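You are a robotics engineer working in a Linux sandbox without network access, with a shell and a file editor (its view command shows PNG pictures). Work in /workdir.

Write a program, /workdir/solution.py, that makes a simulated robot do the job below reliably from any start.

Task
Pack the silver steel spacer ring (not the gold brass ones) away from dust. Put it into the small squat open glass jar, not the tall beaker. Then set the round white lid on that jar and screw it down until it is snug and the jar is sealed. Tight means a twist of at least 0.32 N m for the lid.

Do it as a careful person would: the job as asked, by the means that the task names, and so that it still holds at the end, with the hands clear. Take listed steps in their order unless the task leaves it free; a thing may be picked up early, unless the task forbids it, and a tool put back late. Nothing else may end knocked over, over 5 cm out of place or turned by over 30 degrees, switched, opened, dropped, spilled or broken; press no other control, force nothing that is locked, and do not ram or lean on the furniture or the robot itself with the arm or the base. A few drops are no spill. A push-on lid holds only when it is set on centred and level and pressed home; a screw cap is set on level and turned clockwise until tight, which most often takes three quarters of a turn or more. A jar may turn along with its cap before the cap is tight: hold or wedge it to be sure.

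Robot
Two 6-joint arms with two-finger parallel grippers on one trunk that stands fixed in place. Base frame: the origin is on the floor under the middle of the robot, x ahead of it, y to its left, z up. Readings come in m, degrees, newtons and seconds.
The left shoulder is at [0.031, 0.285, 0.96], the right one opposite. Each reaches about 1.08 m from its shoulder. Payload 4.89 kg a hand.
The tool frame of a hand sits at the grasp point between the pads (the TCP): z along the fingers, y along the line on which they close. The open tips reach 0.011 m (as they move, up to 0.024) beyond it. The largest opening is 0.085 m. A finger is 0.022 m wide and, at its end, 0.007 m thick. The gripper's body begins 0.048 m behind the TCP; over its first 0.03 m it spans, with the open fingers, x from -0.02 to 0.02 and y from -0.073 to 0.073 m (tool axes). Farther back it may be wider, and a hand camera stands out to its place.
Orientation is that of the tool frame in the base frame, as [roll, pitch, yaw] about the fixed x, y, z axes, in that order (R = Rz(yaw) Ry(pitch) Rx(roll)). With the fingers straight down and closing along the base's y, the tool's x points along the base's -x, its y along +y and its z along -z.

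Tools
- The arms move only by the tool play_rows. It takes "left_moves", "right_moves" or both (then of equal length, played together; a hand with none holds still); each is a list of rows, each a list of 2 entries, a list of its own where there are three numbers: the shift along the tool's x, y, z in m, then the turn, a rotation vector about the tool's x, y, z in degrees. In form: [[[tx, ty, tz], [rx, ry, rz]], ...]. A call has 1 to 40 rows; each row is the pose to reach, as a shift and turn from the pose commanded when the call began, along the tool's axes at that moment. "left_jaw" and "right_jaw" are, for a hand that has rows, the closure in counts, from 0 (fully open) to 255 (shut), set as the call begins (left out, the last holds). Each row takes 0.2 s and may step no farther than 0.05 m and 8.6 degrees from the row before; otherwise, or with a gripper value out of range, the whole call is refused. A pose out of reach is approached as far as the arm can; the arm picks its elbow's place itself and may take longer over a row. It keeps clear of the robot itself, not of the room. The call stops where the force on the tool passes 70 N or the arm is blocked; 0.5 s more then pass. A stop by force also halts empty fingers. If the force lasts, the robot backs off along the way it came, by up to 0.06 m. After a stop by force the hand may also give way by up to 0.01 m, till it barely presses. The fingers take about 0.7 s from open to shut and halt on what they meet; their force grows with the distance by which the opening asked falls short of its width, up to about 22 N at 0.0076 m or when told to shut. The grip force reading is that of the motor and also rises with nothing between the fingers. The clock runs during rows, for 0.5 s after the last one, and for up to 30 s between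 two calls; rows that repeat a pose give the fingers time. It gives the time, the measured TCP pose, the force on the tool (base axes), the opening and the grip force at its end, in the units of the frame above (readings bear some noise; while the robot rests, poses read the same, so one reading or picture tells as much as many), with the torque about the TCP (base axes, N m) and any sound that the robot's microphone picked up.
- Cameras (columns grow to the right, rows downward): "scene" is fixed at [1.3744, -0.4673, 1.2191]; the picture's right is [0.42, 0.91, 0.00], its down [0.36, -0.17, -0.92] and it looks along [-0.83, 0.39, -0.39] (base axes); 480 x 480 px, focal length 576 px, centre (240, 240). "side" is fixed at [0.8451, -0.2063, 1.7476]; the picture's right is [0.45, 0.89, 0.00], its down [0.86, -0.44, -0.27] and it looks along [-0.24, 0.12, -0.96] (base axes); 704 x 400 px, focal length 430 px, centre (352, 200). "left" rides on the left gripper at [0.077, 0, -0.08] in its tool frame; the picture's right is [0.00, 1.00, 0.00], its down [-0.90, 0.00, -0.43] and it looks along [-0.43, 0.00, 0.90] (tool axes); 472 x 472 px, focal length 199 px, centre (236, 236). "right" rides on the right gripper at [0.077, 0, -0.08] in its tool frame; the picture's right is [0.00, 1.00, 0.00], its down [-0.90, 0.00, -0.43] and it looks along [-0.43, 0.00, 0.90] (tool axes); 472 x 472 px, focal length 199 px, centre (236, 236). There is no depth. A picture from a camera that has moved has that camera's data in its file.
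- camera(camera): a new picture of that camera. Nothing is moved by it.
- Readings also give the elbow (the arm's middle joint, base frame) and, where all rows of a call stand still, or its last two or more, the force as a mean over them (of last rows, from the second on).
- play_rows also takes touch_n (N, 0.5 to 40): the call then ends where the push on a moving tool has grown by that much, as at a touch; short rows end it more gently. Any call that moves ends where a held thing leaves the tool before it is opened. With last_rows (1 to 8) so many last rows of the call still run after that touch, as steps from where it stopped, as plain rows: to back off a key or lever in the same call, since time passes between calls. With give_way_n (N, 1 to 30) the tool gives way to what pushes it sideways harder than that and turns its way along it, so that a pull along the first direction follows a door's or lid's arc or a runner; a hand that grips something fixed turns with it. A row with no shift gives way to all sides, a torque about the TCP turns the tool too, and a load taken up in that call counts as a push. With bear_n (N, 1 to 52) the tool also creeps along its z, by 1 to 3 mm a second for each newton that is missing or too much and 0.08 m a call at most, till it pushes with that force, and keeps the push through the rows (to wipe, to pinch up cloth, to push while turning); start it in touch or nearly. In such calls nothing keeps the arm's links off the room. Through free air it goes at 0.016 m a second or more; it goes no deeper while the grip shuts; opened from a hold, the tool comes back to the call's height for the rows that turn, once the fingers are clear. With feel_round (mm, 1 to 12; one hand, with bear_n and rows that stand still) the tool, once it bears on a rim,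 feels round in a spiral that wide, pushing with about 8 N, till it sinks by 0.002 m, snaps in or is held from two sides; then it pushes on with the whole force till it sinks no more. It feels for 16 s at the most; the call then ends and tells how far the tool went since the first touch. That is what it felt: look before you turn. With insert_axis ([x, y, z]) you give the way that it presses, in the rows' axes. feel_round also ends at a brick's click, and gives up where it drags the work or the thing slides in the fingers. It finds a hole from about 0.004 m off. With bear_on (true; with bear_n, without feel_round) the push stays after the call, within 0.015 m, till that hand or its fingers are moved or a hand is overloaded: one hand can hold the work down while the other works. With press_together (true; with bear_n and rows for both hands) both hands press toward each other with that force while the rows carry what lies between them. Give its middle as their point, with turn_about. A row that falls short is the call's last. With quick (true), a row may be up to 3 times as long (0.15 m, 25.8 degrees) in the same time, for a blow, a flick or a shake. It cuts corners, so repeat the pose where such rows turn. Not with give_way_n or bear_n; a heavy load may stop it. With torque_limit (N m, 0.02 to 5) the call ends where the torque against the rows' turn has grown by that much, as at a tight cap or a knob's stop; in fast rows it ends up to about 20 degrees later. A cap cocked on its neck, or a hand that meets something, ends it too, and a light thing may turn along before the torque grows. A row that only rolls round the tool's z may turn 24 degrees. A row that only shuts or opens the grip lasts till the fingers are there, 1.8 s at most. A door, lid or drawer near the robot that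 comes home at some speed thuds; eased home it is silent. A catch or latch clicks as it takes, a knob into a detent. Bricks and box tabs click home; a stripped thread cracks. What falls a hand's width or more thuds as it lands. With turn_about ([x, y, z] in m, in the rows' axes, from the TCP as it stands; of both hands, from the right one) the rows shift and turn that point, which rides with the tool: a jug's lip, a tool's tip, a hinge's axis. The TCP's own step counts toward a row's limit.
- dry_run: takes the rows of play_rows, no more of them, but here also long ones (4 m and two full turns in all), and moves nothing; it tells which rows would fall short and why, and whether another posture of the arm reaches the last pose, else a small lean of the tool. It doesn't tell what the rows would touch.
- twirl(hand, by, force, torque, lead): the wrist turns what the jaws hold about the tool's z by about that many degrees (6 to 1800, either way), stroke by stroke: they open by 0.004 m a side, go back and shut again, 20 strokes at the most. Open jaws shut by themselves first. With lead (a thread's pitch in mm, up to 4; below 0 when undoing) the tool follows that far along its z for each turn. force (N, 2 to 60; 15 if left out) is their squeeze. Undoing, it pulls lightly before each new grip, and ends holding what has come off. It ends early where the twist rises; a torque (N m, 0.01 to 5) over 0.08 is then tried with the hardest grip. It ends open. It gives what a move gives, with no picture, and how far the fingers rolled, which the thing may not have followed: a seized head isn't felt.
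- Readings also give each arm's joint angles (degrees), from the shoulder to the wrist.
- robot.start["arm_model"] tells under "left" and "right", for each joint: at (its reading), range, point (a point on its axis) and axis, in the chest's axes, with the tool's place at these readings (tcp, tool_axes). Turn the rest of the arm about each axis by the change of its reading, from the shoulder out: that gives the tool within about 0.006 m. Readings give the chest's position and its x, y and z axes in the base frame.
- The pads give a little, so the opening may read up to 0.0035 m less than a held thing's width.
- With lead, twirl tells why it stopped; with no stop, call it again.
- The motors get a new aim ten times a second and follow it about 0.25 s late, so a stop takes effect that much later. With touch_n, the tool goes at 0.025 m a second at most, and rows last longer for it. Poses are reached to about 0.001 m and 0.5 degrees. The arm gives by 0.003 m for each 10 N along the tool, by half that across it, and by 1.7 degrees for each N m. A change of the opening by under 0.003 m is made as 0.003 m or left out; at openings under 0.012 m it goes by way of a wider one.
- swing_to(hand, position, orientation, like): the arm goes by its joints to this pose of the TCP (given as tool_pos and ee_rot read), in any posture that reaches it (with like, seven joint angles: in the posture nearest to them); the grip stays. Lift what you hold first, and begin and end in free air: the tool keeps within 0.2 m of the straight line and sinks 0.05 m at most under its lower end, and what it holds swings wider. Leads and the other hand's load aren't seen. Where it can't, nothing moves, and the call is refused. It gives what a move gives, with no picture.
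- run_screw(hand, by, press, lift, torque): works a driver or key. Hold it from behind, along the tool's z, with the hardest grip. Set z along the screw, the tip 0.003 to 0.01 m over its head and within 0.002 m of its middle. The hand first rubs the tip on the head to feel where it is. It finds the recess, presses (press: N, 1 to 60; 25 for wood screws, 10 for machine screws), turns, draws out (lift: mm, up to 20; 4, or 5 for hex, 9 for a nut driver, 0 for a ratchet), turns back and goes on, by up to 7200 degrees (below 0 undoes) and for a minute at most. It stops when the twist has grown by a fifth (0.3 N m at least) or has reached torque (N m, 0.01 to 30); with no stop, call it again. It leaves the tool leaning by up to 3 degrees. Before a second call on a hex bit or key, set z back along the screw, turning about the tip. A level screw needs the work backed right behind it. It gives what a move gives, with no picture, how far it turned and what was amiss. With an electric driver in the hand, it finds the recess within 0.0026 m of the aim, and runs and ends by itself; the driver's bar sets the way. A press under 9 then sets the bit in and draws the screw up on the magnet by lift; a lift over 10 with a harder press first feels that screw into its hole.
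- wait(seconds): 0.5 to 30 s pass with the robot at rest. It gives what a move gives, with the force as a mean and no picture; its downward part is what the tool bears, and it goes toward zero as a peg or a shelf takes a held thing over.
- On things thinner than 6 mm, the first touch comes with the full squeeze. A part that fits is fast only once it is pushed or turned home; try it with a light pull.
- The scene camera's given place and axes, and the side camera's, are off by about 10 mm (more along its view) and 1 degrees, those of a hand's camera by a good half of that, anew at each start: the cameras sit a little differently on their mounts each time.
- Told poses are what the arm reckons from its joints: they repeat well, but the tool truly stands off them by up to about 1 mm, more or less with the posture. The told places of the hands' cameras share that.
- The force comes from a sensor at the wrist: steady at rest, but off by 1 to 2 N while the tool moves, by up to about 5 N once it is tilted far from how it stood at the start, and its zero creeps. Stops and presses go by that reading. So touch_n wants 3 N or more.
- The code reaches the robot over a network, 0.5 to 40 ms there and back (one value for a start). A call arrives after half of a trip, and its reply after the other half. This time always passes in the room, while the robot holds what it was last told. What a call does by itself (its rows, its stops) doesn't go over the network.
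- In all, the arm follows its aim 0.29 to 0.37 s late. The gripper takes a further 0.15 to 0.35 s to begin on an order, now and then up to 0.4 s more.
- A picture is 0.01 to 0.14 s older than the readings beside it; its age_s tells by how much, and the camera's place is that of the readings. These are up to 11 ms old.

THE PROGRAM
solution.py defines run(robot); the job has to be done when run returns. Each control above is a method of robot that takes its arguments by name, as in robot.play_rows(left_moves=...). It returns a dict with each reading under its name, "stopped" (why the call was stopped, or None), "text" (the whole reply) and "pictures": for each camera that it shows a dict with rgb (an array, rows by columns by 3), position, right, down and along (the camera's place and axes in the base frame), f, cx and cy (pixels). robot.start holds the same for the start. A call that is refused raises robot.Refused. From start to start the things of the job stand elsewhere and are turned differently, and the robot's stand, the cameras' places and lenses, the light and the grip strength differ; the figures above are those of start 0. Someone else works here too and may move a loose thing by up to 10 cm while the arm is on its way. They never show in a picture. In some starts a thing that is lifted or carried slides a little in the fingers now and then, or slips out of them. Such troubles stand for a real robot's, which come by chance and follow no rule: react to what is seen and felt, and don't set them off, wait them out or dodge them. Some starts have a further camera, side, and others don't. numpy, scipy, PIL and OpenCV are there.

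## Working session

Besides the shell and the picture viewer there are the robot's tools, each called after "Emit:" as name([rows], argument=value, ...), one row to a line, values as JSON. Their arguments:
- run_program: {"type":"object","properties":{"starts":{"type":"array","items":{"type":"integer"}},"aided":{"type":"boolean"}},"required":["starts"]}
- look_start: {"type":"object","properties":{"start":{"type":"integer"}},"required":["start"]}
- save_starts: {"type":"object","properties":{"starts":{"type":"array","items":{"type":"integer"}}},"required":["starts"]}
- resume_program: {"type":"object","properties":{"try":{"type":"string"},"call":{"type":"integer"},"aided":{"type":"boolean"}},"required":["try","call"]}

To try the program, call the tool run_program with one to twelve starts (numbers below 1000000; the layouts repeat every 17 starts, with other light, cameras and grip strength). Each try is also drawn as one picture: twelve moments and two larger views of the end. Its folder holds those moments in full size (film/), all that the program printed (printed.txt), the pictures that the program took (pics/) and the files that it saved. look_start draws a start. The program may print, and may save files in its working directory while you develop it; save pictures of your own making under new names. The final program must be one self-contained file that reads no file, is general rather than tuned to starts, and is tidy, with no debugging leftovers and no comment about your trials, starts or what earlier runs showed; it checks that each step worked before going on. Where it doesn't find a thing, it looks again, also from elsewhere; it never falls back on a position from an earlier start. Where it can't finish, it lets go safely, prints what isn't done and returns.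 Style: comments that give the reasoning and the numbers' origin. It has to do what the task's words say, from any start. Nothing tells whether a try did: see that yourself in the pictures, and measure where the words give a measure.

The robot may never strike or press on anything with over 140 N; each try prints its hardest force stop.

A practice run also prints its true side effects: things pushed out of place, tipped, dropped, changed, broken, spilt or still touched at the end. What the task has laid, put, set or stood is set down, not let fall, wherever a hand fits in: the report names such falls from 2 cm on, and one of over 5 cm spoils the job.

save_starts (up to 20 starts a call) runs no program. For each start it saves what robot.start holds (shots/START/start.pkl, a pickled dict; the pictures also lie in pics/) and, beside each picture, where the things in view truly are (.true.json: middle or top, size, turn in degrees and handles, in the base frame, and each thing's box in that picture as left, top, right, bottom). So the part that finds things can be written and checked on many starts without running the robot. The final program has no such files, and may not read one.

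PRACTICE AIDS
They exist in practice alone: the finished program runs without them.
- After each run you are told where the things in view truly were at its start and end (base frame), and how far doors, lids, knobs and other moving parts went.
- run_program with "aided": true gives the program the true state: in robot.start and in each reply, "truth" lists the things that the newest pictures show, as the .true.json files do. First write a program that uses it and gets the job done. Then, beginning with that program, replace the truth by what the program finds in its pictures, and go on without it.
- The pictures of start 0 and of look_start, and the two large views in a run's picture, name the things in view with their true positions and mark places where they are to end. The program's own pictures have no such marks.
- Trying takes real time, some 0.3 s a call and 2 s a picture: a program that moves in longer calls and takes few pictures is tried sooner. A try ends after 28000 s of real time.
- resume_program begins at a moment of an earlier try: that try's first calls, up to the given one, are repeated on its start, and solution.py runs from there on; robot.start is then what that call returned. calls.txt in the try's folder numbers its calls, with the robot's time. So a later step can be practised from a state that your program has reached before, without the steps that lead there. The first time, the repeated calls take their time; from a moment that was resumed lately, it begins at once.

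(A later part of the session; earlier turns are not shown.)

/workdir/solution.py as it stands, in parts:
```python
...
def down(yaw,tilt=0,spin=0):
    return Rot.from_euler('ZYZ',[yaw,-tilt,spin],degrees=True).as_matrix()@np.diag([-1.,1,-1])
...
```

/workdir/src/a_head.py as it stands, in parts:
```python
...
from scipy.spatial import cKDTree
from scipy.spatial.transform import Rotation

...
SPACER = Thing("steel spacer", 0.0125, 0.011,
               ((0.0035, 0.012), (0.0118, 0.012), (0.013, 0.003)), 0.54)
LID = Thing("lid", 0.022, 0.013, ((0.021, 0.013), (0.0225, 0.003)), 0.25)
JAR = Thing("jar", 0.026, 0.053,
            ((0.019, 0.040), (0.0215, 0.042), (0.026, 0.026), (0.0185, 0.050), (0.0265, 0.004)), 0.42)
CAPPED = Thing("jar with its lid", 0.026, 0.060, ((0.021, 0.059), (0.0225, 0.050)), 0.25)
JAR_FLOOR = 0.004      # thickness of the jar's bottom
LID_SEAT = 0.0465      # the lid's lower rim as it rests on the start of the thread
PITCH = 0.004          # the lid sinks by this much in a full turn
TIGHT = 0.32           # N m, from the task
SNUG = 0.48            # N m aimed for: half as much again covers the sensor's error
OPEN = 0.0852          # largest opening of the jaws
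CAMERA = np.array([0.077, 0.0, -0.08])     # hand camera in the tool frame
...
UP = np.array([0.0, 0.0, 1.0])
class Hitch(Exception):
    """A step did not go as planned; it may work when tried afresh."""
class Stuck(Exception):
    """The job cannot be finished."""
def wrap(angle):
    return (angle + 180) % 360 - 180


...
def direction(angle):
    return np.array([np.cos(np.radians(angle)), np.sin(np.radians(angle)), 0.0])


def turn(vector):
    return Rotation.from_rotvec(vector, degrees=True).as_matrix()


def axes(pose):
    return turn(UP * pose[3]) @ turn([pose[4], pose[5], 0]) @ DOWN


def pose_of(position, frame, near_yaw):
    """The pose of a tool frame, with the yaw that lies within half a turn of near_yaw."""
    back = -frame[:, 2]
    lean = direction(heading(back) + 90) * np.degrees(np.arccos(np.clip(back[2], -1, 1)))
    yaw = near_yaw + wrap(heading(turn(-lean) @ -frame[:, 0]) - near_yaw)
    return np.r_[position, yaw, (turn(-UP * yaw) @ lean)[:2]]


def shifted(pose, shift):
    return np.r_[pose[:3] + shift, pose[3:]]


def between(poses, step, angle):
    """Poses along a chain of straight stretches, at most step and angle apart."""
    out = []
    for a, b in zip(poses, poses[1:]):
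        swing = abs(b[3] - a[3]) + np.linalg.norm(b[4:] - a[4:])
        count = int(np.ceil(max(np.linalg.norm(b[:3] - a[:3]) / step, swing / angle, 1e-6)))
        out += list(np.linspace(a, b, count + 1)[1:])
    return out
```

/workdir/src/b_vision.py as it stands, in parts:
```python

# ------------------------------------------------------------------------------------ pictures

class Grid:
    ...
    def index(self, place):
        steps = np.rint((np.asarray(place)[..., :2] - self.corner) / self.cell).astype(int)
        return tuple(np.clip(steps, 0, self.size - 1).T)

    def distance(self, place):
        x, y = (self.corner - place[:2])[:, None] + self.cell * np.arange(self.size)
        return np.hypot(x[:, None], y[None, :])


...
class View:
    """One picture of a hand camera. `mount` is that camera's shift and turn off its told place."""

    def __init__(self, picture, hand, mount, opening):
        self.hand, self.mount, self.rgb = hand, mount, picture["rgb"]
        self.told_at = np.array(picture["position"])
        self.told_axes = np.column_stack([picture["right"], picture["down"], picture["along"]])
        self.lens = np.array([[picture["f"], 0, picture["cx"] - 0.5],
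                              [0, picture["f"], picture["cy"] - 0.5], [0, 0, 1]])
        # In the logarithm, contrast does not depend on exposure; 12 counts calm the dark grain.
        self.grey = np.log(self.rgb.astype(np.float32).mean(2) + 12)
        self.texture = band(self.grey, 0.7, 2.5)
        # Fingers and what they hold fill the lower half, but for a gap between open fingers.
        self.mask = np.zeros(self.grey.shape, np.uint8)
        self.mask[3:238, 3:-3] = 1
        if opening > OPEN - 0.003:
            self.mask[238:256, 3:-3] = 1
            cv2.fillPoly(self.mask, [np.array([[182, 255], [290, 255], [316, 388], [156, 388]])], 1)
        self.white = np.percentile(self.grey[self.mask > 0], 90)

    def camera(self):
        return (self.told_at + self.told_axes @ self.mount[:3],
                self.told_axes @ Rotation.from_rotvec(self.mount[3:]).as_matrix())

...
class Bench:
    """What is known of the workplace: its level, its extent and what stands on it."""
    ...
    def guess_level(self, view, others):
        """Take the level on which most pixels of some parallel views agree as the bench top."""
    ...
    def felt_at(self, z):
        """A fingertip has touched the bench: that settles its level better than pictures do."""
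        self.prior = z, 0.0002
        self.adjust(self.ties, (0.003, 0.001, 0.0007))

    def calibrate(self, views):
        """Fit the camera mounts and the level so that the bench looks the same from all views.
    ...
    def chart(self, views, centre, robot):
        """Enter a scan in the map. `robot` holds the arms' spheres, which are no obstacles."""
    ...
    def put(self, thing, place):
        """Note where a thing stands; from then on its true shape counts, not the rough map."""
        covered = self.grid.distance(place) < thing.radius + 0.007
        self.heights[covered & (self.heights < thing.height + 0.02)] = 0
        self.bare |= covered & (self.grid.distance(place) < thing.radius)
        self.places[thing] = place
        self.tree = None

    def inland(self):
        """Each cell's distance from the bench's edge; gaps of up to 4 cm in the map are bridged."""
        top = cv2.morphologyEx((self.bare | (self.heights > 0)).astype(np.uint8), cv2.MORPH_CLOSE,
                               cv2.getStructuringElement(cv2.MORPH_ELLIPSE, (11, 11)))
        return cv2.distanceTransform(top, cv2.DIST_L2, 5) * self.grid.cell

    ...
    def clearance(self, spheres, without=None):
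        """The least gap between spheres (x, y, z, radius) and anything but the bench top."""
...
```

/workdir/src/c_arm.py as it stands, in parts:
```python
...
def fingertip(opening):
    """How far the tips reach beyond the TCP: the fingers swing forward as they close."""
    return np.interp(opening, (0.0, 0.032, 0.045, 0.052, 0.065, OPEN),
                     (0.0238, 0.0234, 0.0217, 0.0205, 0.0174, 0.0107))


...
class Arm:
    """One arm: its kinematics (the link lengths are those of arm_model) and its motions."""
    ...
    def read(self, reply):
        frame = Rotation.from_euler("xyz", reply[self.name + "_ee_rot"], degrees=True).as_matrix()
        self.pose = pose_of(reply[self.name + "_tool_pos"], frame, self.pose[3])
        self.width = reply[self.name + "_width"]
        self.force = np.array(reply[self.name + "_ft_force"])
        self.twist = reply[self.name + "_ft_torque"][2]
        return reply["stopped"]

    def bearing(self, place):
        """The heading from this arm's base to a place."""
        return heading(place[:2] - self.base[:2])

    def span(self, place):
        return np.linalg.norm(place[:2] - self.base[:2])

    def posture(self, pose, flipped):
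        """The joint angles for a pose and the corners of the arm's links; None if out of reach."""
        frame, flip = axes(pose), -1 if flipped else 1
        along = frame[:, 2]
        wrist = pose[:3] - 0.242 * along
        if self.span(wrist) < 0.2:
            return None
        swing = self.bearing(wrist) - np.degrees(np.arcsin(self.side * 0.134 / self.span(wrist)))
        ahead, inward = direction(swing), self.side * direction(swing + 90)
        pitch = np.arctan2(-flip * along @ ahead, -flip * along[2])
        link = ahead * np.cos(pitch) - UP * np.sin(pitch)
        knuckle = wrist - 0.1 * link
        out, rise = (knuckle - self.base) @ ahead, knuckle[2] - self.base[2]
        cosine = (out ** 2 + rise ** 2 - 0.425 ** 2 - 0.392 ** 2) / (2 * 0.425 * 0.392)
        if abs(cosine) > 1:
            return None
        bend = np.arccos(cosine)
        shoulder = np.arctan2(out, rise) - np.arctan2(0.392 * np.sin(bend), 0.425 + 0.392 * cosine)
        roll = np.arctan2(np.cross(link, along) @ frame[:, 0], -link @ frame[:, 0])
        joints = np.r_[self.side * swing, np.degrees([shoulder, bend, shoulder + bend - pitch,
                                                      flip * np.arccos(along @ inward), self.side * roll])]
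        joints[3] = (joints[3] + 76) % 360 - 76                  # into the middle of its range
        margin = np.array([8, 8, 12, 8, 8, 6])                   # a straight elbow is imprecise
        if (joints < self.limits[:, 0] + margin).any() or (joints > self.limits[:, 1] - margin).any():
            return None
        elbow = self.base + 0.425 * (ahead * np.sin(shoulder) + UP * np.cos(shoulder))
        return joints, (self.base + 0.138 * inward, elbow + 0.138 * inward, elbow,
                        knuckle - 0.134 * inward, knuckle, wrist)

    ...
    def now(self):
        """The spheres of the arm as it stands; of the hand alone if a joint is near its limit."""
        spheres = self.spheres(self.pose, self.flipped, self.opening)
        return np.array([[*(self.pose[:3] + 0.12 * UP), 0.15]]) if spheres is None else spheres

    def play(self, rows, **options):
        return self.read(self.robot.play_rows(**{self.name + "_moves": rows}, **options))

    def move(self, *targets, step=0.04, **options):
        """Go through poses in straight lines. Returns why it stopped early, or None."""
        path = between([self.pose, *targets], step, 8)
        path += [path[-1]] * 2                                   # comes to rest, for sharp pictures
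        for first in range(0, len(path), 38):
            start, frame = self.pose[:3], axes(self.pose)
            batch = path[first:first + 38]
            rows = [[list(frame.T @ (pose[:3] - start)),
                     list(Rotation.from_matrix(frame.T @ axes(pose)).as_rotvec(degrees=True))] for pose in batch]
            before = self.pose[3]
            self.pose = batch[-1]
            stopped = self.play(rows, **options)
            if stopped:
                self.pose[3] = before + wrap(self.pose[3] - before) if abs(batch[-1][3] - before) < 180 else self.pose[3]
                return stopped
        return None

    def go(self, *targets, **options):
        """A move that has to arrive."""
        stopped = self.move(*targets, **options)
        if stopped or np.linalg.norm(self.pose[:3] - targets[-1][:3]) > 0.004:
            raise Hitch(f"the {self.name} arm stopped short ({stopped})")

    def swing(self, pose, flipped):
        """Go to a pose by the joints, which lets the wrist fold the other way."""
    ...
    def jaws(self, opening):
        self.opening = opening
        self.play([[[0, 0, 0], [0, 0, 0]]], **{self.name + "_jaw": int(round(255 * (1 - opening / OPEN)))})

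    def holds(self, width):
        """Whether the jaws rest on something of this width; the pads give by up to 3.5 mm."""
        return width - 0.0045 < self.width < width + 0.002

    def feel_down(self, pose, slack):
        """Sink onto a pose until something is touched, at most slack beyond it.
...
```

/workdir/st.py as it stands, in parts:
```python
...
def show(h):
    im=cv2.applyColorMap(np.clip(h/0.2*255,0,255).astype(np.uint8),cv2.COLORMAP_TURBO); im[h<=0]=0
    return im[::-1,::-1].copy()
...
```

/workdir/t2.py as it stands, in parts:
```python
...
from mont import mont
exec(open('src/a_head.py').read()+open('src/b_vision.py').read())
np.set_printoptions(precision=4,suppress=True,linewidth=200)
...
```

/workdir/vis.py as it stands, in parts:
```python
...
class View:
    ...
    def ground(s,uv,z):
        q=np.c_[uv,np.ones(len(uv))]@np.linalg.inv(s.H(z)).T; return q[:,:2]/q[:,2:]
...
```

```bash
cd /workdir && python3 - <<'E'
s=open('src/c_arm.py').read()
old=s[s.index("            before = self.pose[3]\n"):s.index("        return None\n\n    def go")]
new='''            self.pose = batch[len(batch) // 2]                   # wherever it ends, the yaw is near this
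            stopped = self.play(rows, **options)
            if stopped:
                return stopped
'''
open('src/c_arm.py','w').write(s.replace(old,new))
s=open('src/b_vision.py').read()
s=s.replace("def __init__(self, picture, hand, mount, opening):\n        self.hand, self.mount, self.rgb = hand, mount, picture[\"rgb\"]","def __init__(self, picture, mount, opening, holding):\n        self.mount, self.rgb = mount, picture[\"rgb\"]")
s=s.replace('''        self.mask[3:238, 3:-3] = 1
        if opening > OPEN - 0.003:
            self.mask[238:256, 3:-3] = 1
''','''        self.mask[3:238 if holding else 256, 3:-3] = 1
        if opening == OPEN:
''')
open('src/b_vision.py','w').write(s)
s=open('src/a_head.py').read()
s=s.replace("from scipy.spatial.transform","from scipy.spatial.distance import cdist\nfrom scipy.spatial.transform")
s=s.replace('''def between(''','''def spun(pose, angle):
    """The pose turned about the tool's own axis."""
    return np.r_[pose[:3], pose[3] + angle, (turn(-UP * angle) @ np.r_[pose[4:], 0])[:2]]


def between(''')
open('src/a_head.py','w').write(s)
E
cat > src/d_job.py <<'E'


# ------------------------------------------------------------------------------ moving, looking

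def apart(first, second):
    """The least gap between two sets of spheres."""
    return (cdist(first[:, :3], second[:, :3]) - first[:, 3:] - second[:, 3]).min()


class Workplace:
    """Both arms at the bench: clear ways through the room, and the search for the things."""

    def __init__(self, robot):
        self.robot = robot
        self.arms = Arm(robot, "left"), Arm(robot, "right")
        self.bench = Bench()
        self.wanted = [SPACER, LID, JAR]           # what to watch for in every scan
        self.hints = []                            # (promise, thing, place) not yet seen from close
        self.scanned = []

    def other(self, arm):
        return self.arms[arm is self.arms[0]]

    def gap(self, arm, pose, opening, flipped=False, load=None, without=None, avoid=None):
        """The room that the arm has in a pose; -1 if it is out of reach or cuts into the bench."""
        spheres = arm.spheres(pose, flipped, opening, load)
        if spheres is None or (spheres[:, 2] - spheres[:, 3]).min() < self.bench.z - 0.002:
            return -1
        room = self.bench.clearance(spheres, without)
        return room if avoid is None else min(room, apart(spheres, avoid))

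    def raised(self, arm, pose, height, flipped):
        """The pose at a height or above, drawn in toward the arm's base if it must be."""
        pose = shifted(pose, max(0, self.bench.z + height - pose[2]) * UP)
        for _ in range(20):
            if arm.posture(pose, flipped):
                break
            pose = shifted(pose, -0.015 * direction(arm.bearing(pose)))
        return pose

    def cross(self, arm, target, least):
        """Up, across and down to a pose, on the lowest level from `least` on with 2 cm to spare."""
        avoid, ways = self.other(arm).now(), []
        for height in np.arange(least, 0.45, 0.03):
            way = [self.raised(arm, pose, height, arm.flipped) for pose in (arm.pose, target)]
            ways.append((min(self.gap(arm, pose, arm.opening, arm.flipped, arm.load, avoid=avoid)
                             for pose in way[:1] + between(way, 0.025, 12)), way))
            if ways[-1][0] > 0.02:
                break
        room, way = max(ways, key=lambda entry: entry[0])
        if room < 0.003:
            raise Hitch(f"no clear way for the {arm.name} arm")
        arm.go(*way, target, step=0.02 if arm.load else 0.04)

    def rest_pose(self, arm, avoid):
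        """A place to wait: drawn in, above all that is mapped and away from the spheres `avoid`."""
        poses = [np.r_[(arm.base + reach * direction(-arm.side * outward))[:2], self.bench.z + 0.33, 0, 0, 0]
                 for outward in (0, 20, -20, 40) for reach in (0.42, 0.34)]
        return max(poses, key=lambda pose: min(0.06, self.gap(arm, pose, OPEN, avoid=avoid)))

    def fold(self, arm, pose, flipped):
        """Refold the wrist. The hand swings wide, so it is done high up and close to the base."""
        def drawn_in(near):
            return np.r_[(arm.base + 0.58 * direction(arm.bearing(near)))[:2], self.bench.z + 0.33, near[3:]]

        rest = self.rest_pose(arm, self.other(arm).now())
        self.cross(arm, rest if flipped else drawn_in(arm.pose), 0.23)
        arm.swing(drawn_in(pose) if flipped else rest, flipped)

    def park(self, arm, avoid):
        rest = self.rest_pose(arm, avoid)
        if arm.flipped:
            self.fold(arm, rest, False)
        if np.linalg.norm(arm.pose[:3] - rest[:3]) > 0.01:
            self.cross(arm, rest, 0.23)

    def travel(self, arm, target, flipped=False):
        """Take an arm to a pose anywhere, after the other one has made way.

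        An empty hand keeps above the tallest things on the bench, mapped or not. A load goes just
        above the height of the jar, which keeps a fall short.
        """
        spheres, other = arm.spheres(target, flipped, arm.opening), self.other(arm)
        if spheres is None:
            raise Hitch(f"out of the {arm.name} arm's reach")
        if not other.load:
            self.park(other, np.r_[spheres, arm.now()])
        if arm.flipped != flipped:
            self.fold(arm, target, flipped)
        self.cross(arm, target, 0.10 if arm.load else 0.23)

    def snap(self, arm):
        picture = self.robot.camera(camera=arm.name)["pictures"][arm.name]
        return View(picture, self.bench.mounts[arm.name], arm.opening, arm.load is not None)

    def views_from(self, arm, poses):
        views = []
        for pose in poses:
            arm.go(pose)
            views.append(self.snap(arm))
        return views

    def digest(self, views, centre, reach):
        """Calibrate on a scan, map it, and note what in it looks like a thing of the job."""
        bench = self.bench
        if not bench.calibrate(views):
            return
        bench.chart(views, centre, np.concatenate([arm.now() for arm in self.arms]))
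        for thing in self.wanted:
            for score, place in sightings(thing, views, bench.z, centre, reach, 0.0015):
                # The post holders are rings like the spacer, but more than twice as tall.
                height = np.median(bench.heights[bench.grid.distance(place) < thing.radius])
                if score > 0.6 * thing.sure and height < thing.height + 0.011:
                    self.hints.append((min(score / thing.sure, 1.5), thing, place))

    def survey(self):
        """A first look from where the hands start, which is known to be free, leaning outward."""
        bench = self.bench
        starts = [arm.pose[:3] + 0.04 * UP for arm in self.arms]
        for outward in (0, 45):
            for arm, start in zip(self.arms, starts):
                arm.jaws(OPEN)
                pose = np.r_[start, -arm.side * outward, 0, -25]
                # Parallel views give distances whatever the camera's mount; two unequal
                # baselines rule out a match with the neighbouring hole.
                views = self.views_from(arm, [shifted(pose, (0, -arm.side * y, 0)) for y in (0.07, 0.05, 0)])
                if bench.z is None:
                    bench.guess_level(views[1], views[::2])
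                if bench.z is not None and bench.calibrate(views):
                    views = self.views_from(arm, [spun(pose, angle) for angle in range(-105, 106, 35)])
                    self.digest(views, start + 0.2 * direction(pose[3]), 0.55)
                arm.go(np.r_[start, 0, 0, 0])
            if bench.views:
                return
        raise Stuck("no bench in view")

    def scan(self, place):
        """Look at a place from all round, by rolling the hand about an axis that points at it."""
        self.scanned.append(place)
        self.hints = [hint for hint in self.hints if np.linalg.norm(hint[2] - place) > 0.03]
        arms = [arm for arm in self.arms if arm.load] or sorted(self.arms, key=lambda arm: arm.span(place))
        for arm, height, tilt in ((arm, height, tilt) for arm in arms
                                  for height in (0.23, 0.28, 0.33) for tilt in (0, 10, 20, 30, 40)):
            yaw = arm.bearing(place)
            eye = np.r_[place, self.bench.z + height] - height * np.tan(np.radians(tilt)) * direction(yaw)
            poses = [spun(np.r_[eye, yaw, 0, -tilt], angle) for angle in range(-140, 141, 35)]
            if all(self.gap(arm, pose, OPEN, load=arm.load) > 0.015 for pose in poses):
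                if not arm.load:
                    arm.jaws(OPEN)
                poses = poses[::-1] if arm.pose[3] > yaw else poses
                self.travel(arm, poses[0])
                views = self.views_from(arm, poses)
                self.digest(views, place, 0.42)
                return views
        return None

    def unexplored(self):
        """The unscanned part of the bench that is nearest to the things seen so far, or None."""
        bench = self.bench
        cells = bench.grid.place(np.argwhere(bench.inland()[::5, ::5] > 0.08) * 5)
        cells = cells[cdist(cells, [arm.base[:2] for arm in self.arms]).min(1) < 1.0]
        if self.scanned:
            cells = cells[cdist(cells, self.scanned).min(1) > 0.2]
        middle = np.mean(list(bench.places.values()) or [arm.pose[:2] for arm in self.arms], 0)
        return cells[np.linalg.norm(cells - middle, axis=1).argmin()] if len(cells) else None

    def find(self, thing):
        """Where a thing stands. If that is not known, scan likely places, then new ground."""
        bench = self.bench
        for attempt in range(12):
            if thing in bench.places:
                return bench.places[thing]
            hints = [hint for hint in self.hints if hint[1] is thing]
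            promise, _, place = max(hints, key=lambda hint: hint[0], default=(0, None, None))
            if promise < 0.85 and (place is None or attempt % 2):
                place = self.unexplored() if self.unexplored() is not None else place
            if place is None:
                break
            views = self.scan(place)
            close = [hint for hint in self.hints if hint[1] is thing and np.linalg.norm(hint[2] - place) <= 0.03]
            self.hints = [hint for hint in self.hints if not any(hint is entry for entry in close)]
            if close:
                for score, spot in sightings(thing, views, bench.z, place, 0.03, 0.00075)[:1]:
                    if score > thing.sure:
                        bench.put(thing, spot)
                        self.hints = [hint for hint in self.hints if hint[1] is not thing]
        if thing not in bench.places:
            raise Stuck(f"the {thing.name} was not found")
        return bench.places[thing]

    def forget(self, thing, place):
        """A thing is not where it was thought to be; the search for it begins at this place."""
        self.bench.places.pop(thing, None)
        self.hints = [hint for hint in self.hints if hint[1] is not thing] + [(2.0, thing, np.array(place[:2]))]
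        self.scanned = []

    def viewpoint(self, arm, pose, thing, flipped):
        """A pose close above the given one from which the camera sees a thing past the fingers."""
        top = np.r_[self.bench.places[thing], self.bench.z + thing.edges[0][1]]
        # The mask's last rows lie 25 and 31 degrees off the tool's axis, its gap reaches to 62.
        limit = 24 if arm.load else 60 if flipped else 30
        for rise in np.arange(0.08 if flipped else 0.035, 0.25, 0.015):
            for back in (0, 0.025, 0.05):
                eye = shifted(pose, rise * UP + back * direction(pose[3]))
                sight = axes(eye).T @ (top - eye[:3]) - CAMERA
                angle = np.arctan2(-sight[0], sight[2]) + (thing.radius + 0.003) / np.linalg.norm(sight)
                if np.degrees(angle) < limit and self.gap(
                        arm, eye, arm.opening, flipped, arm.load) > (0.012 if back else 0):
                    return eye
        raise Hitch(f"no place to see the {thing.name} from")

    def sight(self, arm, pose, thing, flipped=False):
        """Go above a pose and take a last look at a thing. Returns the pose set right by that look,
        or None if the thing has gone."""
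        place = self.bench.places[thing]
        self.travel(arm, self.viewpoint(arm, pose, thing, flipped), flipped)
        for score, spot in sightings(thing, [self.snap(arm)], self.bench.z, place, 0.008, 0.0005)[:1]:
            if score > 0.9 * thing.sure:
                self.bench.put(thing, spot)
                return shifted(pose, np.r_[spot - place, 0])
        self.forget(thing, place)
        return None

    def free_spots(self, near):
        """Bare places for a thing, 4.5 cm from the bench's edge and 6 cm from all else, nearest first."""
        bench = self.bench
        spots = bench.grid.place(np.argwhere(bench.inland()[::5, ::5] > 0.045) * 5)
        for spot in spots[np.argsort(np.linalg.norm(spots - near[:2], axis=1))[:1200]]:
            if bench.clearance(np.array([[*spot, bench.z + 0.01, 0]]), CAPPED) > 0.06:
                yield spot


# ----------------------------------------------------------------------------------------- job

class Job(Workplace):
    """The steps of the task, each of which checks its own result."""

    PLAY = 0.011           # the jaws open this much wider than a thing to go round it
    TIP_HEIGHT = 0.004     # a pinch leaves the lowest 4 mm of a thing free
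    HOLD_TILT = 70         # of the hand that holds the jar: its fingers stay below the lid ...
    HOLD_HEIGHT = 0.021    # ... and its body above the bench, with the pads centred this high
    STROKE = 70            # the turn of the lid in one grip; more would bring the hands together

    def __init__(self, robot):
        super().__init__(robot)
        self.jar_home = None                       # the holding hand's pose where it took the jar

    def pinch(self, thing, place, yaw, tilt, height=0.0):
        """The pose for a thing at a place with its foot at a height, pinched at the fingertips.

        A tilted hand holds it near the pads' lower corner, where they reach farthest down.
        """
        pose = np.r_[0, 0, 0, yaw, 0, -tilt]
        frame, tip = axes(pose), fingertip(2 * thing.radius)
        pose[:2] = place - (frame @ (0.005 * np.clip(tilt / 20, -1, 1), 0, tip))[:2]
        pose[2] = self.bench.z + height + self.TIP_HEIGHT - (frame @ (0.011 * np.sign(tilt), 0, tip))[2]
        return pose

    def best_pinch(self, arm, thing, place, tilt, height, without):
        """The roomiest pinch that can be reached straight from above: (room up to 15 mm, pose)."""
        best = -1, None
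        for angle in sorted(range(-170, 171, 10), key=abs):
            pose = self.pinch(thing, place, arm.bearing(place) - 9 * arm.side + angle, tilt, height)
            room = 0.015
            for rise in (0, 0.07, 0.02, 0.045, 0.095):
                if room > best[0] + 0.0005:
                    room = min(room, self.gap(arm, shifted(pose, rise * UP), 2 * thing.radius + self.PLAY,
                                              without=without))
            if room > best[0] + 0.0005:
                best = room, pose
        return best

    def plan_carry(self, thing, target, height):
        """The arm and pinch for taking a thing to a place, or None. The hand keeps its tilt on
        the way, so that the thing stays level; 10 degrees of tilt are worth 1.5 mm of room."""
        place, best, plan = self.bench.places[thing], -0.008, None
        for tilt in (0, 10, 20, -10, 30, -20, 40):
            for arm in sorted(self.arms, key=lambda arm: max(arm.span(place), arm.span(target))):
                if 0.015 - 0.00015 * abs(tilt) > best:
                    room, pose = self.best_pinch(arm, thing, place, tilt, 0, thing)
                    if room > -0.003:
                        room = min(room, self.best_pinch(arm, thing, target, tilt, height, JAR)[0])
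                    if room > -0.003 and room - 0.00015 * abs(tilt) > best:
                        best, plan = room - 0.00015 * abs(tilt), (arm, pose)
        return plan

    def pick(self, arm, thing, pose):
        """Take a thing off the bench. The open tips first touch the bench, to know their height."""
        bench, width = self.bench, 2 * thing.radius
        arm.jaws(width + self.PLAY)
        pose = self.sight(arm, pose, thing)
        if pose is None:
            raise Hitch(f"the {thing.name} has been moved")
        place = bench.places[thing]
        drop = self.TIP_HEIGHT + (fingertip(width) - fingertip(arm.opening)) * -axes(pose)[2, 2]
        arm.go(shifted(pose, 0.03 * UP))
        error = arm.feel_down(shifted(pose, -drop * UP), 0.007)
        if error is None or error > 0.007:
            self.forget(thing, place)
            raise Hitch(f"the fingers did not come down beside the {thing.name}")
        pose = shifted(pose, error * UP)
        bench.felt_at(bench.z + error)
        arm.go(pose, step=0.004)
        arm.jaws(0)
        arm.opening = width
        if not arm.holds(width):
            self.forget(thing, place)
            raise Hitch(f"the jaws missed the {thing.name}")
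        del bench.places[thing]
        arm.load = thing, axes(arm.pose).T @ (np.r_[place, bench.z] - arm.pose[:3])

    def pose_for_load(self, arm, place, height, without):
        """The pose that puts the load's foot at a height over a place, with the present tilt."""
        thing, foot = arm.load
        pose = self.best_pinch(arm, thing, place, -arm.pose[5], height, without)[1]
        if pose is None:
            raise Hitch(f"the {arm.name} hand cannot bring the {thing.name} there")
        pose[4] = arm.pose[4]
        return np.r_[np.r_[place, self.bench.z + height] - axes(pose) @ foot, pose[3:]]

    def check_load(self, arm):
        if not arm.holds(2 * arm.load[0].radius):
            raise Hitch(f"the {arm.load[0].name} slipped out")

    def release(self, arm, rise):
        thing = arm.load[0]
        arm.jaws(OPEN if thing is CAPPED else 2 * thing.radius + self.PLAY)
        arm.load = None
        arm.go(self.raised(arm, arm.pose, arm.pose[2] - self.bench.z + rise, arm.flipped), step=0.02)

    def set_down(self, arm, spots):
        """Stand the spacer or the lid on the first of some spots that the hand can reach."""
        thing = arm.load[0]
        for spot in spots:
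            if self.best_pinch(arm, thing, spot, -arm.pose[5], 0, None)[0] > 0.01:
                pose = self.pose_for_load(arm, spot, 0, None)
                self.travel(arm, shifted(pose, 0.07 * UP))
                arm.feel_down(pose, 0.004)
                self.release(arm, 0.07)
                self.forget(thing, spot)
                return
        raise Stuck(f"no place to set the {thing.name} down")

    def bring_over_jar(self, thing, height):
        """Fetch a thing and lower it onto the jar until it or the fingers touch, which should be
        with its foot at `height`. Returns the arm, which still holds it."""
        self.find(thing)
        plan = self.plan_carry(thing, self.find(JAR), height)
        if plan is None:
            self.relay(thing)
            plan = self.plan_carry(thing, self.find(JAR), height)
        if plan is None:
            self.forget(thing, self.find(thing))
            raise Hitch(f"no way to take the {thing.name} to the jar")
        arm = plan[0]
        self.pick(arm, thing, plan[1])
        for _ in range(3):
            pose = self.sight(arm, self.pose_for_load(arm, self.find(JAR), height, JAR), JAR)
            self.check_load(arm)
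            if pose is None:
                continue
            arm.go(shifted(pose, 0.025 * UP), step=0.02)
            error = arm.feel_down(pose, 0.005)
            self.check_load(arm)
            if error is not None and error < 0.003:
                return arm
            arm.go(shifted(pose, 0.03 * UP), step=0.01)
            self.forget(JAR, self.bench.places[JAR])
        raise Hitch(f"the {thing.name} did not settle on the jar")

    def relay(self, thing):
        """No arm reaches both a thing and the jar: set it down where the jar's arm can take it."""
        place, jar = self.bench.places[thing], self.bench.places[JAR]
        spots = [spot for spot in self.free_spots((place + jar) / 2)
                 if max(arm.span(spot) for arm in self.arms) < 0.95][:40:8]
        for spot in spots:
            plan = self.plan_carry(thing, spot, 0)
            if plan:
                self.pick(plan[0], thing, plan[1])
                self.set_down(plan[0], [spot])
                self.find(thing)
                return

    def pack(self):
        """Put the spacer in the jar. The fingers are too wide for its mouth, so they go down to
        the rim, with the spacer already in the neck, and open there."""
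        arm = self.bring_over_jar(SPACER, JAR.height - self.TIP_HEIGHT)
        jar = self.bench.places[JAR]
        arm.go(shifted(arm.pose, 0.001 * UP))
        self.release(arm, 0.05)
        # From straight above the camera looks in through the mouth.
        eye = shifted(arm.pose, np.r_[jar - (arm.pose[:3] + axes(arm.pose) @ CAMERA)[:2], 0] / 2)
        if self.gap(arm, eye, arm.opening) > 0.01:
            arm.go(eye)
        seen = sightings(SPACER, [self.snap(arm)], self.bench.z + JAR_FLOOR, jar, 0.014, 0.0005)
        if not seen or seen[0][0] < 0.8 * SPACER.sure:
            views = self.scan(jar) or []
            for score, place in sightings(SPACER, views, self.bench.z, jar, 0.2, 0.001):
                if score > SPACER.sure and np.linalg.norm(place - jar) > JAR.radius:
                    self.forget(SPACER, place)
                    raise Hitch("the spacer fell beside the jar")
        self.wanted = [LID, JAR]

    def cover(self):
        """Set the lid on the jar. On the rim instead of the thread it would sit 6 mm higher."""
        arm = self.bring_over_jar(LID, LID_SEAT)
        jar = self.bench.places.pop(JAR)
        self.release(arm, 0.06)
        self.wanted = [CAPPED]
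        self.forget(CAPPED, jar)
        self.find(CAPPED)

    def hold_pose(self, place, yaw):
        """The hand round the jar, camera on top, with the jar's axis at the middle of the pads."""
        pose = np.r_[place, self.bench.z + self.HOLD_HEIGHT, yaw, 0, self.HOLD_TILT]
        return shifted(pose, -0.013 * axes(pose)[:, 2])

    def stroke_start(self, top, hold, place):
        """The pose in which the upper hand begins a stroke, or None. Its camera keeps to the far
        side from the holding hand, whose own camera stands up beside the jar."""
        height = self.bench.z + LID_SEAT + self.TIP_HEIGHT + fingertip(2 * LID.radius)
        for offset in (0, 12, -12):
            middle = top.bearing(place) + wrap(hold[3] + offset - top.bearing(place))
            poses = [np.r_[place, height + rise, middle + part * self.STROKE, 0, 0]
                     for rise in (0, 0.06) for part in (0.5, 0, -0.5)]
            if all(self.gap(top, pose, 0.06, without=CAPPED) > 0.005 for pose in poses):
                return poses[0]
        return None

    def work_spots(self, jar):
        """Where the lid might be screwed down, the best first: where the jar stands, on free bench,
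        or, if the arms share no part of the bench, in the air just in front of it."""
        yield jar
        yield from self.free_spots(jar)
        between_arms = np.array([(x, y) for x in np.arange(0.4, 0.9, 0.02) for y in np.arange(-0.4, 0.4, 0.02)])
        yield from between_arms[np.argsort(np.linalg.norm(between_arms - jar, axis=1))]

    def plan_sealing(self):
        """Which hand holds the jar, in what pose it takes it, where it holds it for the other hand."""
        jar, grips = self.bench.places[CAPPED], {}
        for arm in self.arms:
            poses = [self.hold_pose(jar, arm.bearing(jar) + 180 + angle) for angle in sorted(range(-70, 71, 10), key=abs)]
            grips[arm] = [pose for pose in poses if all(
                self.gap(arm, shifted(pose, rise * UP), OPEN, True, without=CAPPED) > 0.008 for rise in (0, 0.04, 0.08))]
        for spot in self.work_spots(jar):
            for top in sorted(self.arms, key=lambda arm: arm.span(spot)):
                holder = self.other(top)
                for grip in grips[holder] if top.span(spot) < 0.92 else ():
                    hold = self.hold_pose(spot, grip[3] + holder.bearing(spot) - holder.bearing(jar))
                    start = self.stroke_start(top, hold, spot)
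                    load = CAPPED, axes(grip).T @ (np.r_[jar, self.bench.z] - grip[:3])
                    if start is not None and all(self.gap(holder, pose, 2 * JAR.radius, True, load, CAPPED) > 0.008
                                                 for pose in between([grip, hold], 0.02, 8)):
                        return holder, grip, hold, start
        self.forget(CAPPED, jar)
        raise Hitch("no way to bring both hands to the jar")

    def shift_jar(self, holder, target):
        """Carry the jar to another pose of the holding hand, 8 mm above the bench."""
        if np.linalg.norm(holder.pose[:2] - target[:2]) > 0.004:
            holder.go(shifted(holder.pose, 0.008 * UP), step=0.004)
            holder.go(shifted(target, 0.008 * UP), step=0.012)
            holder.move(target, step=0.001, touch_n=4)
        self.check_load(holder)

    def screw(self, top, start):
        """Turn the lid clockwise, stroke by stroke, until the wrist feels the twist aimed for.

        The hand sinks with the thread. It goes fast while the lid runs freely (0.04 N m), then in
        steps of 4 degrees, about 0.08 N m each, reading the twist at rest after each step.
        """
        zero, turned, seated_at, peak = top.twist, 0.0, None, 0.0
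        for _ in range(14):
            top.jaws(0)
            if not top.holds(2 * LID.radius):
                raise Hitch("the upper hand missed the lid")
            while peak < SNUG and top.pose[3] > start[3] - self.STROKE + 2:
                before = top.pose[3]
                angle = min(before - start[3] + self.STROKE, 4 if seated_at is not None else self.STROKE)
                angles = np.linspace(0, angle, int(angle / 6) + 2)[1:]
                rows = [[[0, 0, PITCH * part / 360], [0, 0, part]] for part in np.r_[angles, angle]]
                stopped = top.play(rows, torque_limit=0.12 if seated_at is None else 0.5)
                turned += before - top.pose[3]
                peak = max(peak, top.twist - zero)
                if seated_at is None and (stopped or peak > 0.12):
                    seated_at = turned
                # Far past the seat with no more twist, the jar or the lid turns in the fingers.
                if seated_at is not None and turned > seated_at + 100:
                    break
            top.jaws(2 * LID.radius + self.PLAY)
            if peak >= SNUG or (seated_at is not None and turned > seated_at + 100):
                break
            top.go(shifted(start, -min(PITCH * turned / 360, 0.003) * UP))
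        return turned, peak

    def seal(self):
        """Hold the jar, which would otherwise turn with its lid, and screw the lid down."""
        jar = self.find(CAPPED)
        holder, grip, hold, start = self.plan_sealing()
        top = self.other(holder)
        holder.jaws(OPEN)
        seen = self.sight(holder, grip, CAPPED, flipped=True)
        if seen is None:
            raise Hitch("the jar has been moved")
        holder.go(shifted(grip, 0.075 * UP))
        blocked = holder.move(grip, step=0.004, touch_n=6)
        if not blocked:
            holder.jaws(0)
        if blocked or not holder.holds(2 * JAR.radius):
            self.forget(CAPPED, jar)
            raise Hitch("the holding hand missed the jar")
        del self.bench.places[CAPPED]
        holder.opening, self.jar_home = 2 * JAR.radius, grip
        holder.load = CAPPED, axes(grip).T @ (np.r_[jar, self.bench.z] - grip[:3])
        self.shift_jar(holder, hold)

        top.jaws(0.06)
        self.cross(top, shifted(start, 0.05 * UP), 0.23)
        if top.move(start, step=0.004, touch_n=5):
            raise Hitch("the upper hand did not come down round the lid")
        turned, peak = self.screw(top, start)
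        self.let_go()
        if peak < 1.15 * TIGHT:
            raise Hitch(f"the lid took only {peak:.2f} N m")
        print(f"The spacer is in the jar; the lid was turned {turned:.0f} degrees, to {peak:.2f} N m.")

    def let_go(self):
        """Leave both hands empty and lifted; whatever they still hold is set down first."""
        for arm in sorted(self.arms, key=lambda arm: arm.load is not None):
            thing, foot = arm.load or (None, None)
            if thing and not arm.holds(2 * thing.radius):
                self.forget(thing, arm.pose[:3] + axes(arm.pose) @ foot)
                arm.load = None
            if arm.load is None:
                if arm.width < arm.opening - 0.003 or arm.opening < 0.03 or arm.pose[2] < self.bench.z + 0.1:
                    arm.jaws(min(OPEN, max(arm.width, 0.02) + self.PLAY))
                arm.move(shifted(arm.pose, max(0, self.bench.z + 0.13 - arm.pose[2]) * UP), step=0.02)
            elif thing is CAPPED:
                self.park(self.other(arm), np.r_[arm.now(), arm.spheres(self.jar_home, True, OPEN)])
                self.shift_jar(arm, self.jar_home)
                self.bench.put(CAPPED, (arm.pose[:3] + axes(arm.pose) @ foot)[:2])
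                self.release(arm, 0.09)
            else:
                self.set_down(arm, self.free_spots(arm.pose))

    def insist(self, step):
        """Do a step; after a hitch, put things in order and begin it again."""
        for _ in range(5):
            try:
                self.let_go()
                return step()
            except (Hitch, self.robot.Refused) as hitch:
                print(f"Once more: {hitch}")
        raise Stuck("five attempts failed")

    def withdraw(self):
        """Empty the hands and take them away from the bench."""
        try:
            if self.bench.z is not None:
                self.let_go()
                for arm in self.arms:
                    self.park(arm, self.other(arm).now())
        except (Hitch, Stuck, self.robot.Refused) as trouble:
            print(f"The hands stay where they are: {trouble}")


def run(robot):
    job = Job(robot)
    steps = [("putting the spacer in the jar", job.pack), ("setting the lid on", job.cover),
             ("screwing the lid tight", job.seal)]
    try:
        job.survey()
        while steps:
            job.insist(steps[0][1])
            steps.pop(0)
    except (Hitch, Stuck, robot.Refused) as trouble:
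        print(f"Stopped: {trouble}. Not done: {', '.join(name for name, _ in steps)}.")
    job.withdraw()
E
cat > src/z_dev.py <<'E'


# ---- development hooks
import pickle as _pk, time as _tm, traceback as _tb
np.set_printoptions(precision=4,suppress=True,linewidth=200)
_L=open('dev.txt','w'); _S={'t':0,'T':{},'views':[],'tag':'','t0':_tm.time()}
def _p(*a): print('%6.1f'%_S['t'],*a,file=_L,flush=True)
_N={'steel spacer':'steel spacer','lid':'lid','jar':'crystal jar','jar with its lid':'lid'}
def _truth(r):
    for t in r.get('truth') or []:
        if t['name'] in('steel spacer','crystal jar') or (t['name']=='lid' and t['size'][0]>0.04):
            _S['T'][t['name']]=t
def _ts(): return ' '.join('%s %s y%d t%d'%(k[-3:],np.array(t['centre']),t['yaw'],t['tilt']) for k,t in _S['T'].items())
class _Rob:
    def __init__(s,r): s.r=r; s.start=r.start; s.Refused=r.Refused; _truth(r.start)
    def __getattr__(s,n):
        def f(**k):
            r=getattr(s.r,n)(**k); _truth(r)
            if 'time' in r: _S['t']=r['time']
            if n=='camera':
                _S['views'].append(dict(r['pictures'][k['camera']],hand=k['camera'],tag=_S['tag'],T={a:dict(b) for a,b in _S['T'].items()},t=_S['t']))
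            else:
                h=k.get('hand') or ('left' if 'left_moves' in k else 'right')
                ex=[l[:200] for l in r['text'].split('\n') if l and not l.startswith(('left','right','chest','time'))]
                if _S['tag']!='views_from' or ex: _p('   ',n[:4],h[0],len(k.get(h+'_moves',[])),{a:b for a,b in k.items() if a in('touch_n','torque_limit',h+'_jaw')},np.array(r[h+'_tool_pos']),r[h+'_ee_rot'],'F',r[h+'_ft_force'],'Tz',r[h+'_ft_torque'][2],'w',r[h+'_width'],r[h+'_grip_force'],ex or '')
            return r
        return f
def _hook(cls,name,show=None):
    old=getattr(cls,name)
    def new(s,*a,**k):
        tag=_S['tag']; _S['tag']=name; t=_tm.process_time()
        if not show: _p('>',name,*[getattr(x,'name',np.round(x,4) if isinstance(x,np.ndarray) else x) for x in a if not isinstance(x,list)])
        try: r=old(s,*a,**k)
        except Exception as e: _p('!',name,repr(e)); raise
        finally: _S['tag']=tag
        if show: _p('=',name,show(s,a,r),'cpu %.1f'%(_tm.process_time()-t))
        return r
    setattr(cls,name,new)
for _n in('scan','views_from','travel','fold','pick','release','set_down','relay','pack','cover','seal','let_go','shift_jar','forget'): _hook(Job,_n)
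_hook(Job,'sight',lambda s,a,r:(a[2].name,r,_ts()))
_hook(Job,'plan_carry',lambda s,a,r:r and (r[0].name,r[1],round(s.gap(r[0],r[1],2*a[0].radius+s.PLAY,without=a[0]),4)))
_hook(Job,'plan_sealing',lambda s,a,r:(r[0].name,r[1:]))
_hook(Job,'screw',lambda s,a,r:r)
_hook(Arm,'feel_down',lambda s,a,r:r)
_hook(Bench,'calibrate',lambda s,a,r:(r,round(s.z,4),np.round(np.r_[s.mounts['left'],s.mounts['right']]*1000,1)))
_hook(Bench,'felt_at',lambda s,a,r:(a,round(s.z,4)))
_hook(Bench,'guess_level',lambda s,a,r:s.z)
_sg=sightings
def sightings(thing,views,z,centre,reach,cell):
    r=_sg(thing,views,z,centre,reach,cell); T=_S['T'].get(_N[thing.name])
    _p('  see',thing.name,len(views),reach,[('%.2f'%a,'%.3f %.3f'%tuple(p) if T is None or np.linalg.norm(p-T['centre'][:2])>0.012 else 'ERR %.1f %.1f'%tuple((p-T['centre'][:2])*1000)) for a,p in r])
    return r
_sn=Job.snap
def _snap(s,arm):
    v=_sn(s,arm); _S['views'][-1].update(opening=arm.opening,load=arm.load and (arm.load[0].name,arm.load[1]),pose=arm.pose.copy(),z=s.bench.z); return v
Job.snap=_snap
_ji=Job.__init__
def _init(s,r): _ji(s,r); _S['job']=s
Job.__init__=_init
_run=run
def run(robot):
    try: _run(_Rob(robot))
    except Exception: _tb.print_exc(); _p(_tb.format_exc())
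    b=_S['job'].bench; _p('END',_ts(),'real',_tm.time()-_S['t0'],'cpu',_tm.process_time())
    for v in _S['views']: v['rgb']=cv2.imencode('.png',v['rgb'])[1]
    _pk.dump((_S['views'],b.mounts,b.z,b.heights.astype(np.float16),b.bare),open('log.pkl','wb'))
E
cat > build.sh <<'E'
#!/bin/bash
cd /workdir
cat src/a_head.py src/b_vision.py src/c_arm.py src/d_job.py > main.py
if [ "$1" = clean ]; then cp main.py solution.py; else cat main.py src/z_dev.py $1 > solution.py; fi
python3 -m py_compile solution.py && wc -l main.py
E
chmod +x build.sh; ./build.sh; df -h /workdir | tail -1
python3 - <<'E'
import pickle
exec(open('/workdir/main.py').read())
class R: start=pickle.load(open('/workdir/shots/0/start.pkl','rb'))
j=Job(R); j.bench.z=0.76
for a in j.arms: print(a.pose,a.posture(a.pose,False)[0],R.start[a.name+'_joint angles'])
p=j.hold_pose(np.array([.73,.132]),135); print(p, j.arms[0].posture(p,True)[0], j.gap(j.arms[0],p,OPEN,True))
h=j.arms[0].spheres(p,True,0.052); print((h[:,2]-h[:,3]).min())
for y in range(75,200,10):
    t=j.arms[1].spheres(np.r_[.73,.132,.8295,y,0,0],False,0.055); print(y-135, t is not None and round(apart(t,h),4),end='; ')
for t in (0,20,-20,40):
    q=j.pinch(SPACER,np.array([.8,-.2]),0,t); h=j.arms[1].spheres(q,False,0.025); print(t,q,h is not None and (h[:,2]-h[:,3]).min())
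q=np.r_[.7,.1,.9,150,10,-30]; print(pose_of(q[:3],axes(q),100), axes(spun(q,50))[:,2],axes(q)[:,2])
E
```

```text
1177 main.py
/dev/vda        252G  2.7G   79G   4% /
[0.5302 0.1818 1.0844 0.     0.     0.    ] [12.12782641  2.97166225 95.5264479  98.49811015 90.         12.12782641] [12.1, 3.0, 0.0, 95.5, 98.5, 90.0, 12.1]
[ 0.5691 -0.3058  1.1176  0.      0.      0.    ] [-2.22738252  1.76328574 91.90772729 93.67101304 90.         -2.22738252] [-2.2, 1.8, 0.0, 91.9, 93.7, 90.0, -2.2]
[  0.72136198   0.14063802   0.78544626 135.           0.
  70.        ] [ -1.78540465  44.61165754  96.68972751  23.30847265 -46.77677377
 -20.00295215] 0.08
0.7656664303610846
-60 -0.0061; -50 0.0012; -40 0.0051; -30 0.0017; -20 0.0005; -10 0.0017; 0 0.0005; 10 0.0017; 20 0.0005; 30 0.0017; 40 0.0051; 50 0.0012; 60 -0.0061; 0 [0 0 0 0 0 0] False
20 [  0   0   0   0   0 -20] False
-20 [ 0  0  0  0  0 20] False
40 [  0   0   0   0   0 -40] False
[ 7.0e-01  1.0e-01  9.0e-01  1.5e+02  1.0e+01 -3.0e+01] [-0.51367947  0.10511676 -0.85151857] [-0.51367947  0.10511676 -0.85151857]
```

```bash
cd /workdir && sed -i 's/pose = np.r_\[0, 0, 0, yaw, 0, -tilt\]/pose = np.r_[np.zeros(3), yaw, 0, -tilt]/' src/d_job.py && ./build.sh
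```

```text
1177 main.py
```

Emit:
run_program(starts=[0,1,5,8], aided=true)

```text
start 0: the program ran to its end; ended at 254 s after 144 calls; force stops 0; side effects: none; picture: runs/011_start0/film.png
truly, at the start (base frame, m): steel spacer middle [0.814, -0.4, 0.765], turned 159.0 degrees; crystal jar middle [0.73, 0.132, 0.786], turned -114.0 degrees
truly, at the end (base frame, m): steel spacer middle [0.73, 0.132, 0.769], turned -172.0 degrees; crystal jar middle [0.73, 0.132, 0.786], turned -114.0 degrees
truly, parts that move: waveplate lever turns from 0 (shut) to 46 (open) degrees: -0 at the start, -0 to -0 on the way, -0 at the end; upper mirror knob turns from 0 (shut) to 120 (open) degrees: 0 at the start, 0 to 0 on the way, 0 at the end; lower mirror knob turns from 0 (shut) to 120 (open) degrees: 0 at the start, 0 to 0 on the way, 0 at the end; filter wheel turns from 0 (shut) to 270 (open) degrees: 0 at the start, 0 to 0 on the way, 0 at the end; beam shutter slides from 0 (shut) to 25 (open) mm: 0 at the start, 0 to 0 on the way, 0 at the end
Once more: no clear way for the right arm
Once more: no clear way for the right arm
Once more: no clear way for the right arm
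Once more: no clear way for the right arm
Once more: no clear way for the right arm
Stopped: five attempts failed. Not done: setting the lid on, screwing the lid tight.

start 1: the program ran to its end; ended at 437 s after 248 calls; force stops 0; side effects: none; picture: runs/011_start1/film.png
truly, at the start (base frame, m): steel spacer middle [0.81, 0.083, 0.765], turned 175.0 degrees; crystal jar middle [0.895, 0.172, 0.786], turned -150.0 degrees; upper mirror knob middle [1.067, -0.182, 0.862], turned to 0.0 degrees (shut 0.0, open 120.0); lid middle [0.95, -0.02, 0.766], turned -90.0 degrees
truly, at the end (base frame, m): steel spacer middle [0.894, 0.173, 0.769], turned -134.0 degrees; crystal jar middle [0.895, 0.172, 0.786], turned -150.0 degrees
truly, parts that move: upper mirror knob turns from 0 (shut) to 120 (open) degrees: 0 at the start, 0 to 0 on the way, 0 at the end; lower mirror knob turns from 0 (shut) to 120 (open) degrees: 0 at the start, 0 to 0 on the way, 0 at the end
Once more: the lid did not settle on the jar
Once more: no clear way for the left arm
Once more: no clear way for the left arm
Once more: no clear way for the left arm
Once more: no clear way for the left arm
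Stopped: five attempts failed. Not done: setting the lid on, screwing the lid tight.

start 5: the program ran to its end; ended at 387 s after 221 calls; force stops 0; side effects: none; picture: runs/011_start5/film.png
truly, at the start (base frame, m): steel spacer middle [0.588, -0.1, 0.765], turned -19.0 degrees; crystal jar middle [0.246, 0.15, 0.786], turned 131.0 degrees; lid middle [0.535, 0.585, 0.943], turned -90.0 degrees; upper mirror knob middle [0.517, -0.032, 0.862], turned to 0.0 degrees (shut 0.0, open 120.0); lower mirror knob middle [0.541, -0.008, 0.828], turned to 0.0 degrees (shut 0.0, open 120.0); lab beaker middle [0.535, 0.49, 0.807], turned -90.0 degrees; waveplate lever middle [0.564, -0.229, 0.854], turned to -0.0 degrees (shut 0.0, open 46.0); deionised water bottle middle [0.535, 0.585, 0.854], turned -90.0 degrees; thumbscrew middle [0.508, 0.333, 0.775], turned -90.0 degrees; medium optical post middle [0.6, 0.07, 0.79], turned -90.0 degrees; sensor dust cap middle [0.771, -0.051, 0.845], turned -90.0 degrees; thumbscrew middle [0.532, 0.31, 0.775], turned -90.0 degrees; acrylic cleaner dish middle [0.621, 0.463, 0.772], turned -90.0 degrees; wiping sponge middle [0.61, 0.335, 0.776]; screw tray middle [0.52, 0.3, 0.771], turned -90.0 degrees; thumbscrew middle [0.508, 0.287, 0.775], turned -90.0 degrees
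truly, at the end (base frame, m): steel spacer middle [0.588, -0.1, 0.765], turned -19.0 degrees; crystal jar middle [0.246, 0.15, 0.786], turned 131.0 degrees; lid middle [0.535, 0.585, 0.943], turned -90.0 degrees; beam shutter middle [0.56, -0.492, 0.865], slid to 0.0 (shut 0.0, open 0.025); filter wheel middle [0.584, -0.418, 0.845], turned to 0.0 degrees (shut 0.0, open 270.0); lab beaker middle [0.535, 0.49, 0.807], turned -90.0 degrees; deionised water bottle middle [0.535, 0.585, 0.854], turned -90.0 degrees; waveplate lever middle [0.564, -0.229, 0.854], turned to -0.0 degrees (shut 0.0, open 46.0); thumbscrew middle [0.508, 0.333, 0.775], turned -90.0 degrees; hex key middle [0.485, -0.34, 0.762], turned -90.0 degrees; thumbscrew middle [0.532, 0.31, 0.775], turned -90.0 degrees; thumbscrew middle [0.508, 0.287, 0.775], turned -90.0 degrees; screw tray middle [0.52, 0.3, 0.771], turned -90.0 degrees; wiping sponge middle [0.61, 0.335, 0.776]; beam block on its post middle [0.72, -0.41, 0.825], turned 0.0 degrees; acrylic cleaner dish middle [0.621, 0.463, 0.772], turned -90.0 degrees
truly, parts that move: upper mirror knob turns from 0 (shut) to 120 (open) degrees: 0 at the start, 0 to 0 on the way, 0 at the end; lower mirror knob turns from 0 (shut) to 120 (open) degrees: 0 at the start, 0 to 0 on the way, 0 at the end; waveplate lever turns from 0 (shut) to 46 (open) degrees: -0 at the start, -0 to -0 on the way, -0 at the end; vent valve knob turns from 0 (shut) to 90 (open) degrees: 0 at the start, 0 to 0 on the way, 0 at the end; meter power button slides from 0 (shut) to 4 (open) mm: -0 at the start, -0 to -0 on the way, -0 at the end; beam shutter slides from 0 (shut) to 25 (open) mm: 0 at the start, 0 to 0 on the way, 0 at the end; filter wheel turns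 from 0 (shut) to 270 (open) degrees: 0 at the start, 0 to 0 on the way, 0 at the end
Once more: the steel spacer has been moved
Once more: the steel spacer has been moved
Once more: the steel spacer has been moved
Once more: the steel spacer has been moved
Once more: the steel spacer has been moved
Stopped: five attempts failed. Not done: putting the spacer in the jar, setting the lid on, screwing the lid tight.

start 8: the program ran to its end; ended at 291 s after 178 calls; force stops 0; side effects: none; picture: runs/011_start8/film.png
truly, at the start (base frame, m): steel spacer middle [0.961, 0.631, 0.765], turned -15.0 degrees; crystal jar middle [0.594, 0.59, 0.786], turned 158.0 degrees
truly, at the end (base frame, m): steel spacer middle [0.961, 0.631, 0.765], turned -15.0 degrees; crystal jar middle [0.594, 0.59, 0.786], turned 158.0 degrees; lid middle [0.721, 0.693, 0.766], turned -45.0 degrees
truly, parts that move: upper mirror knob turns from 0 (shut) to 120 (open) degrees: 0 at the start, 0 to 0 on the way, 0 at the end; lower mirror knob turns from 0 (shut) to 120 (open) degrees: 0 at the start, 0 to 0 on the way, 0 at the end; waveplate lever turns from 0 (shut) to 46 (open) degrees: -0 at the start, -0 to -0 on the way, -0 at the end
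Once more: no way to take the steel spacer to the jar
Once more: no way to take the steel spacer to the jar
Once more: no way to take the steel spacer to the jar
Once more: no way to take the steel spacer to the jar
Once more: no way to take the steel spacer to the jar
Stopped: five attempts failed. Not done: putting the spacer in the jar, setting the lid on, screwing the lid tight.
```

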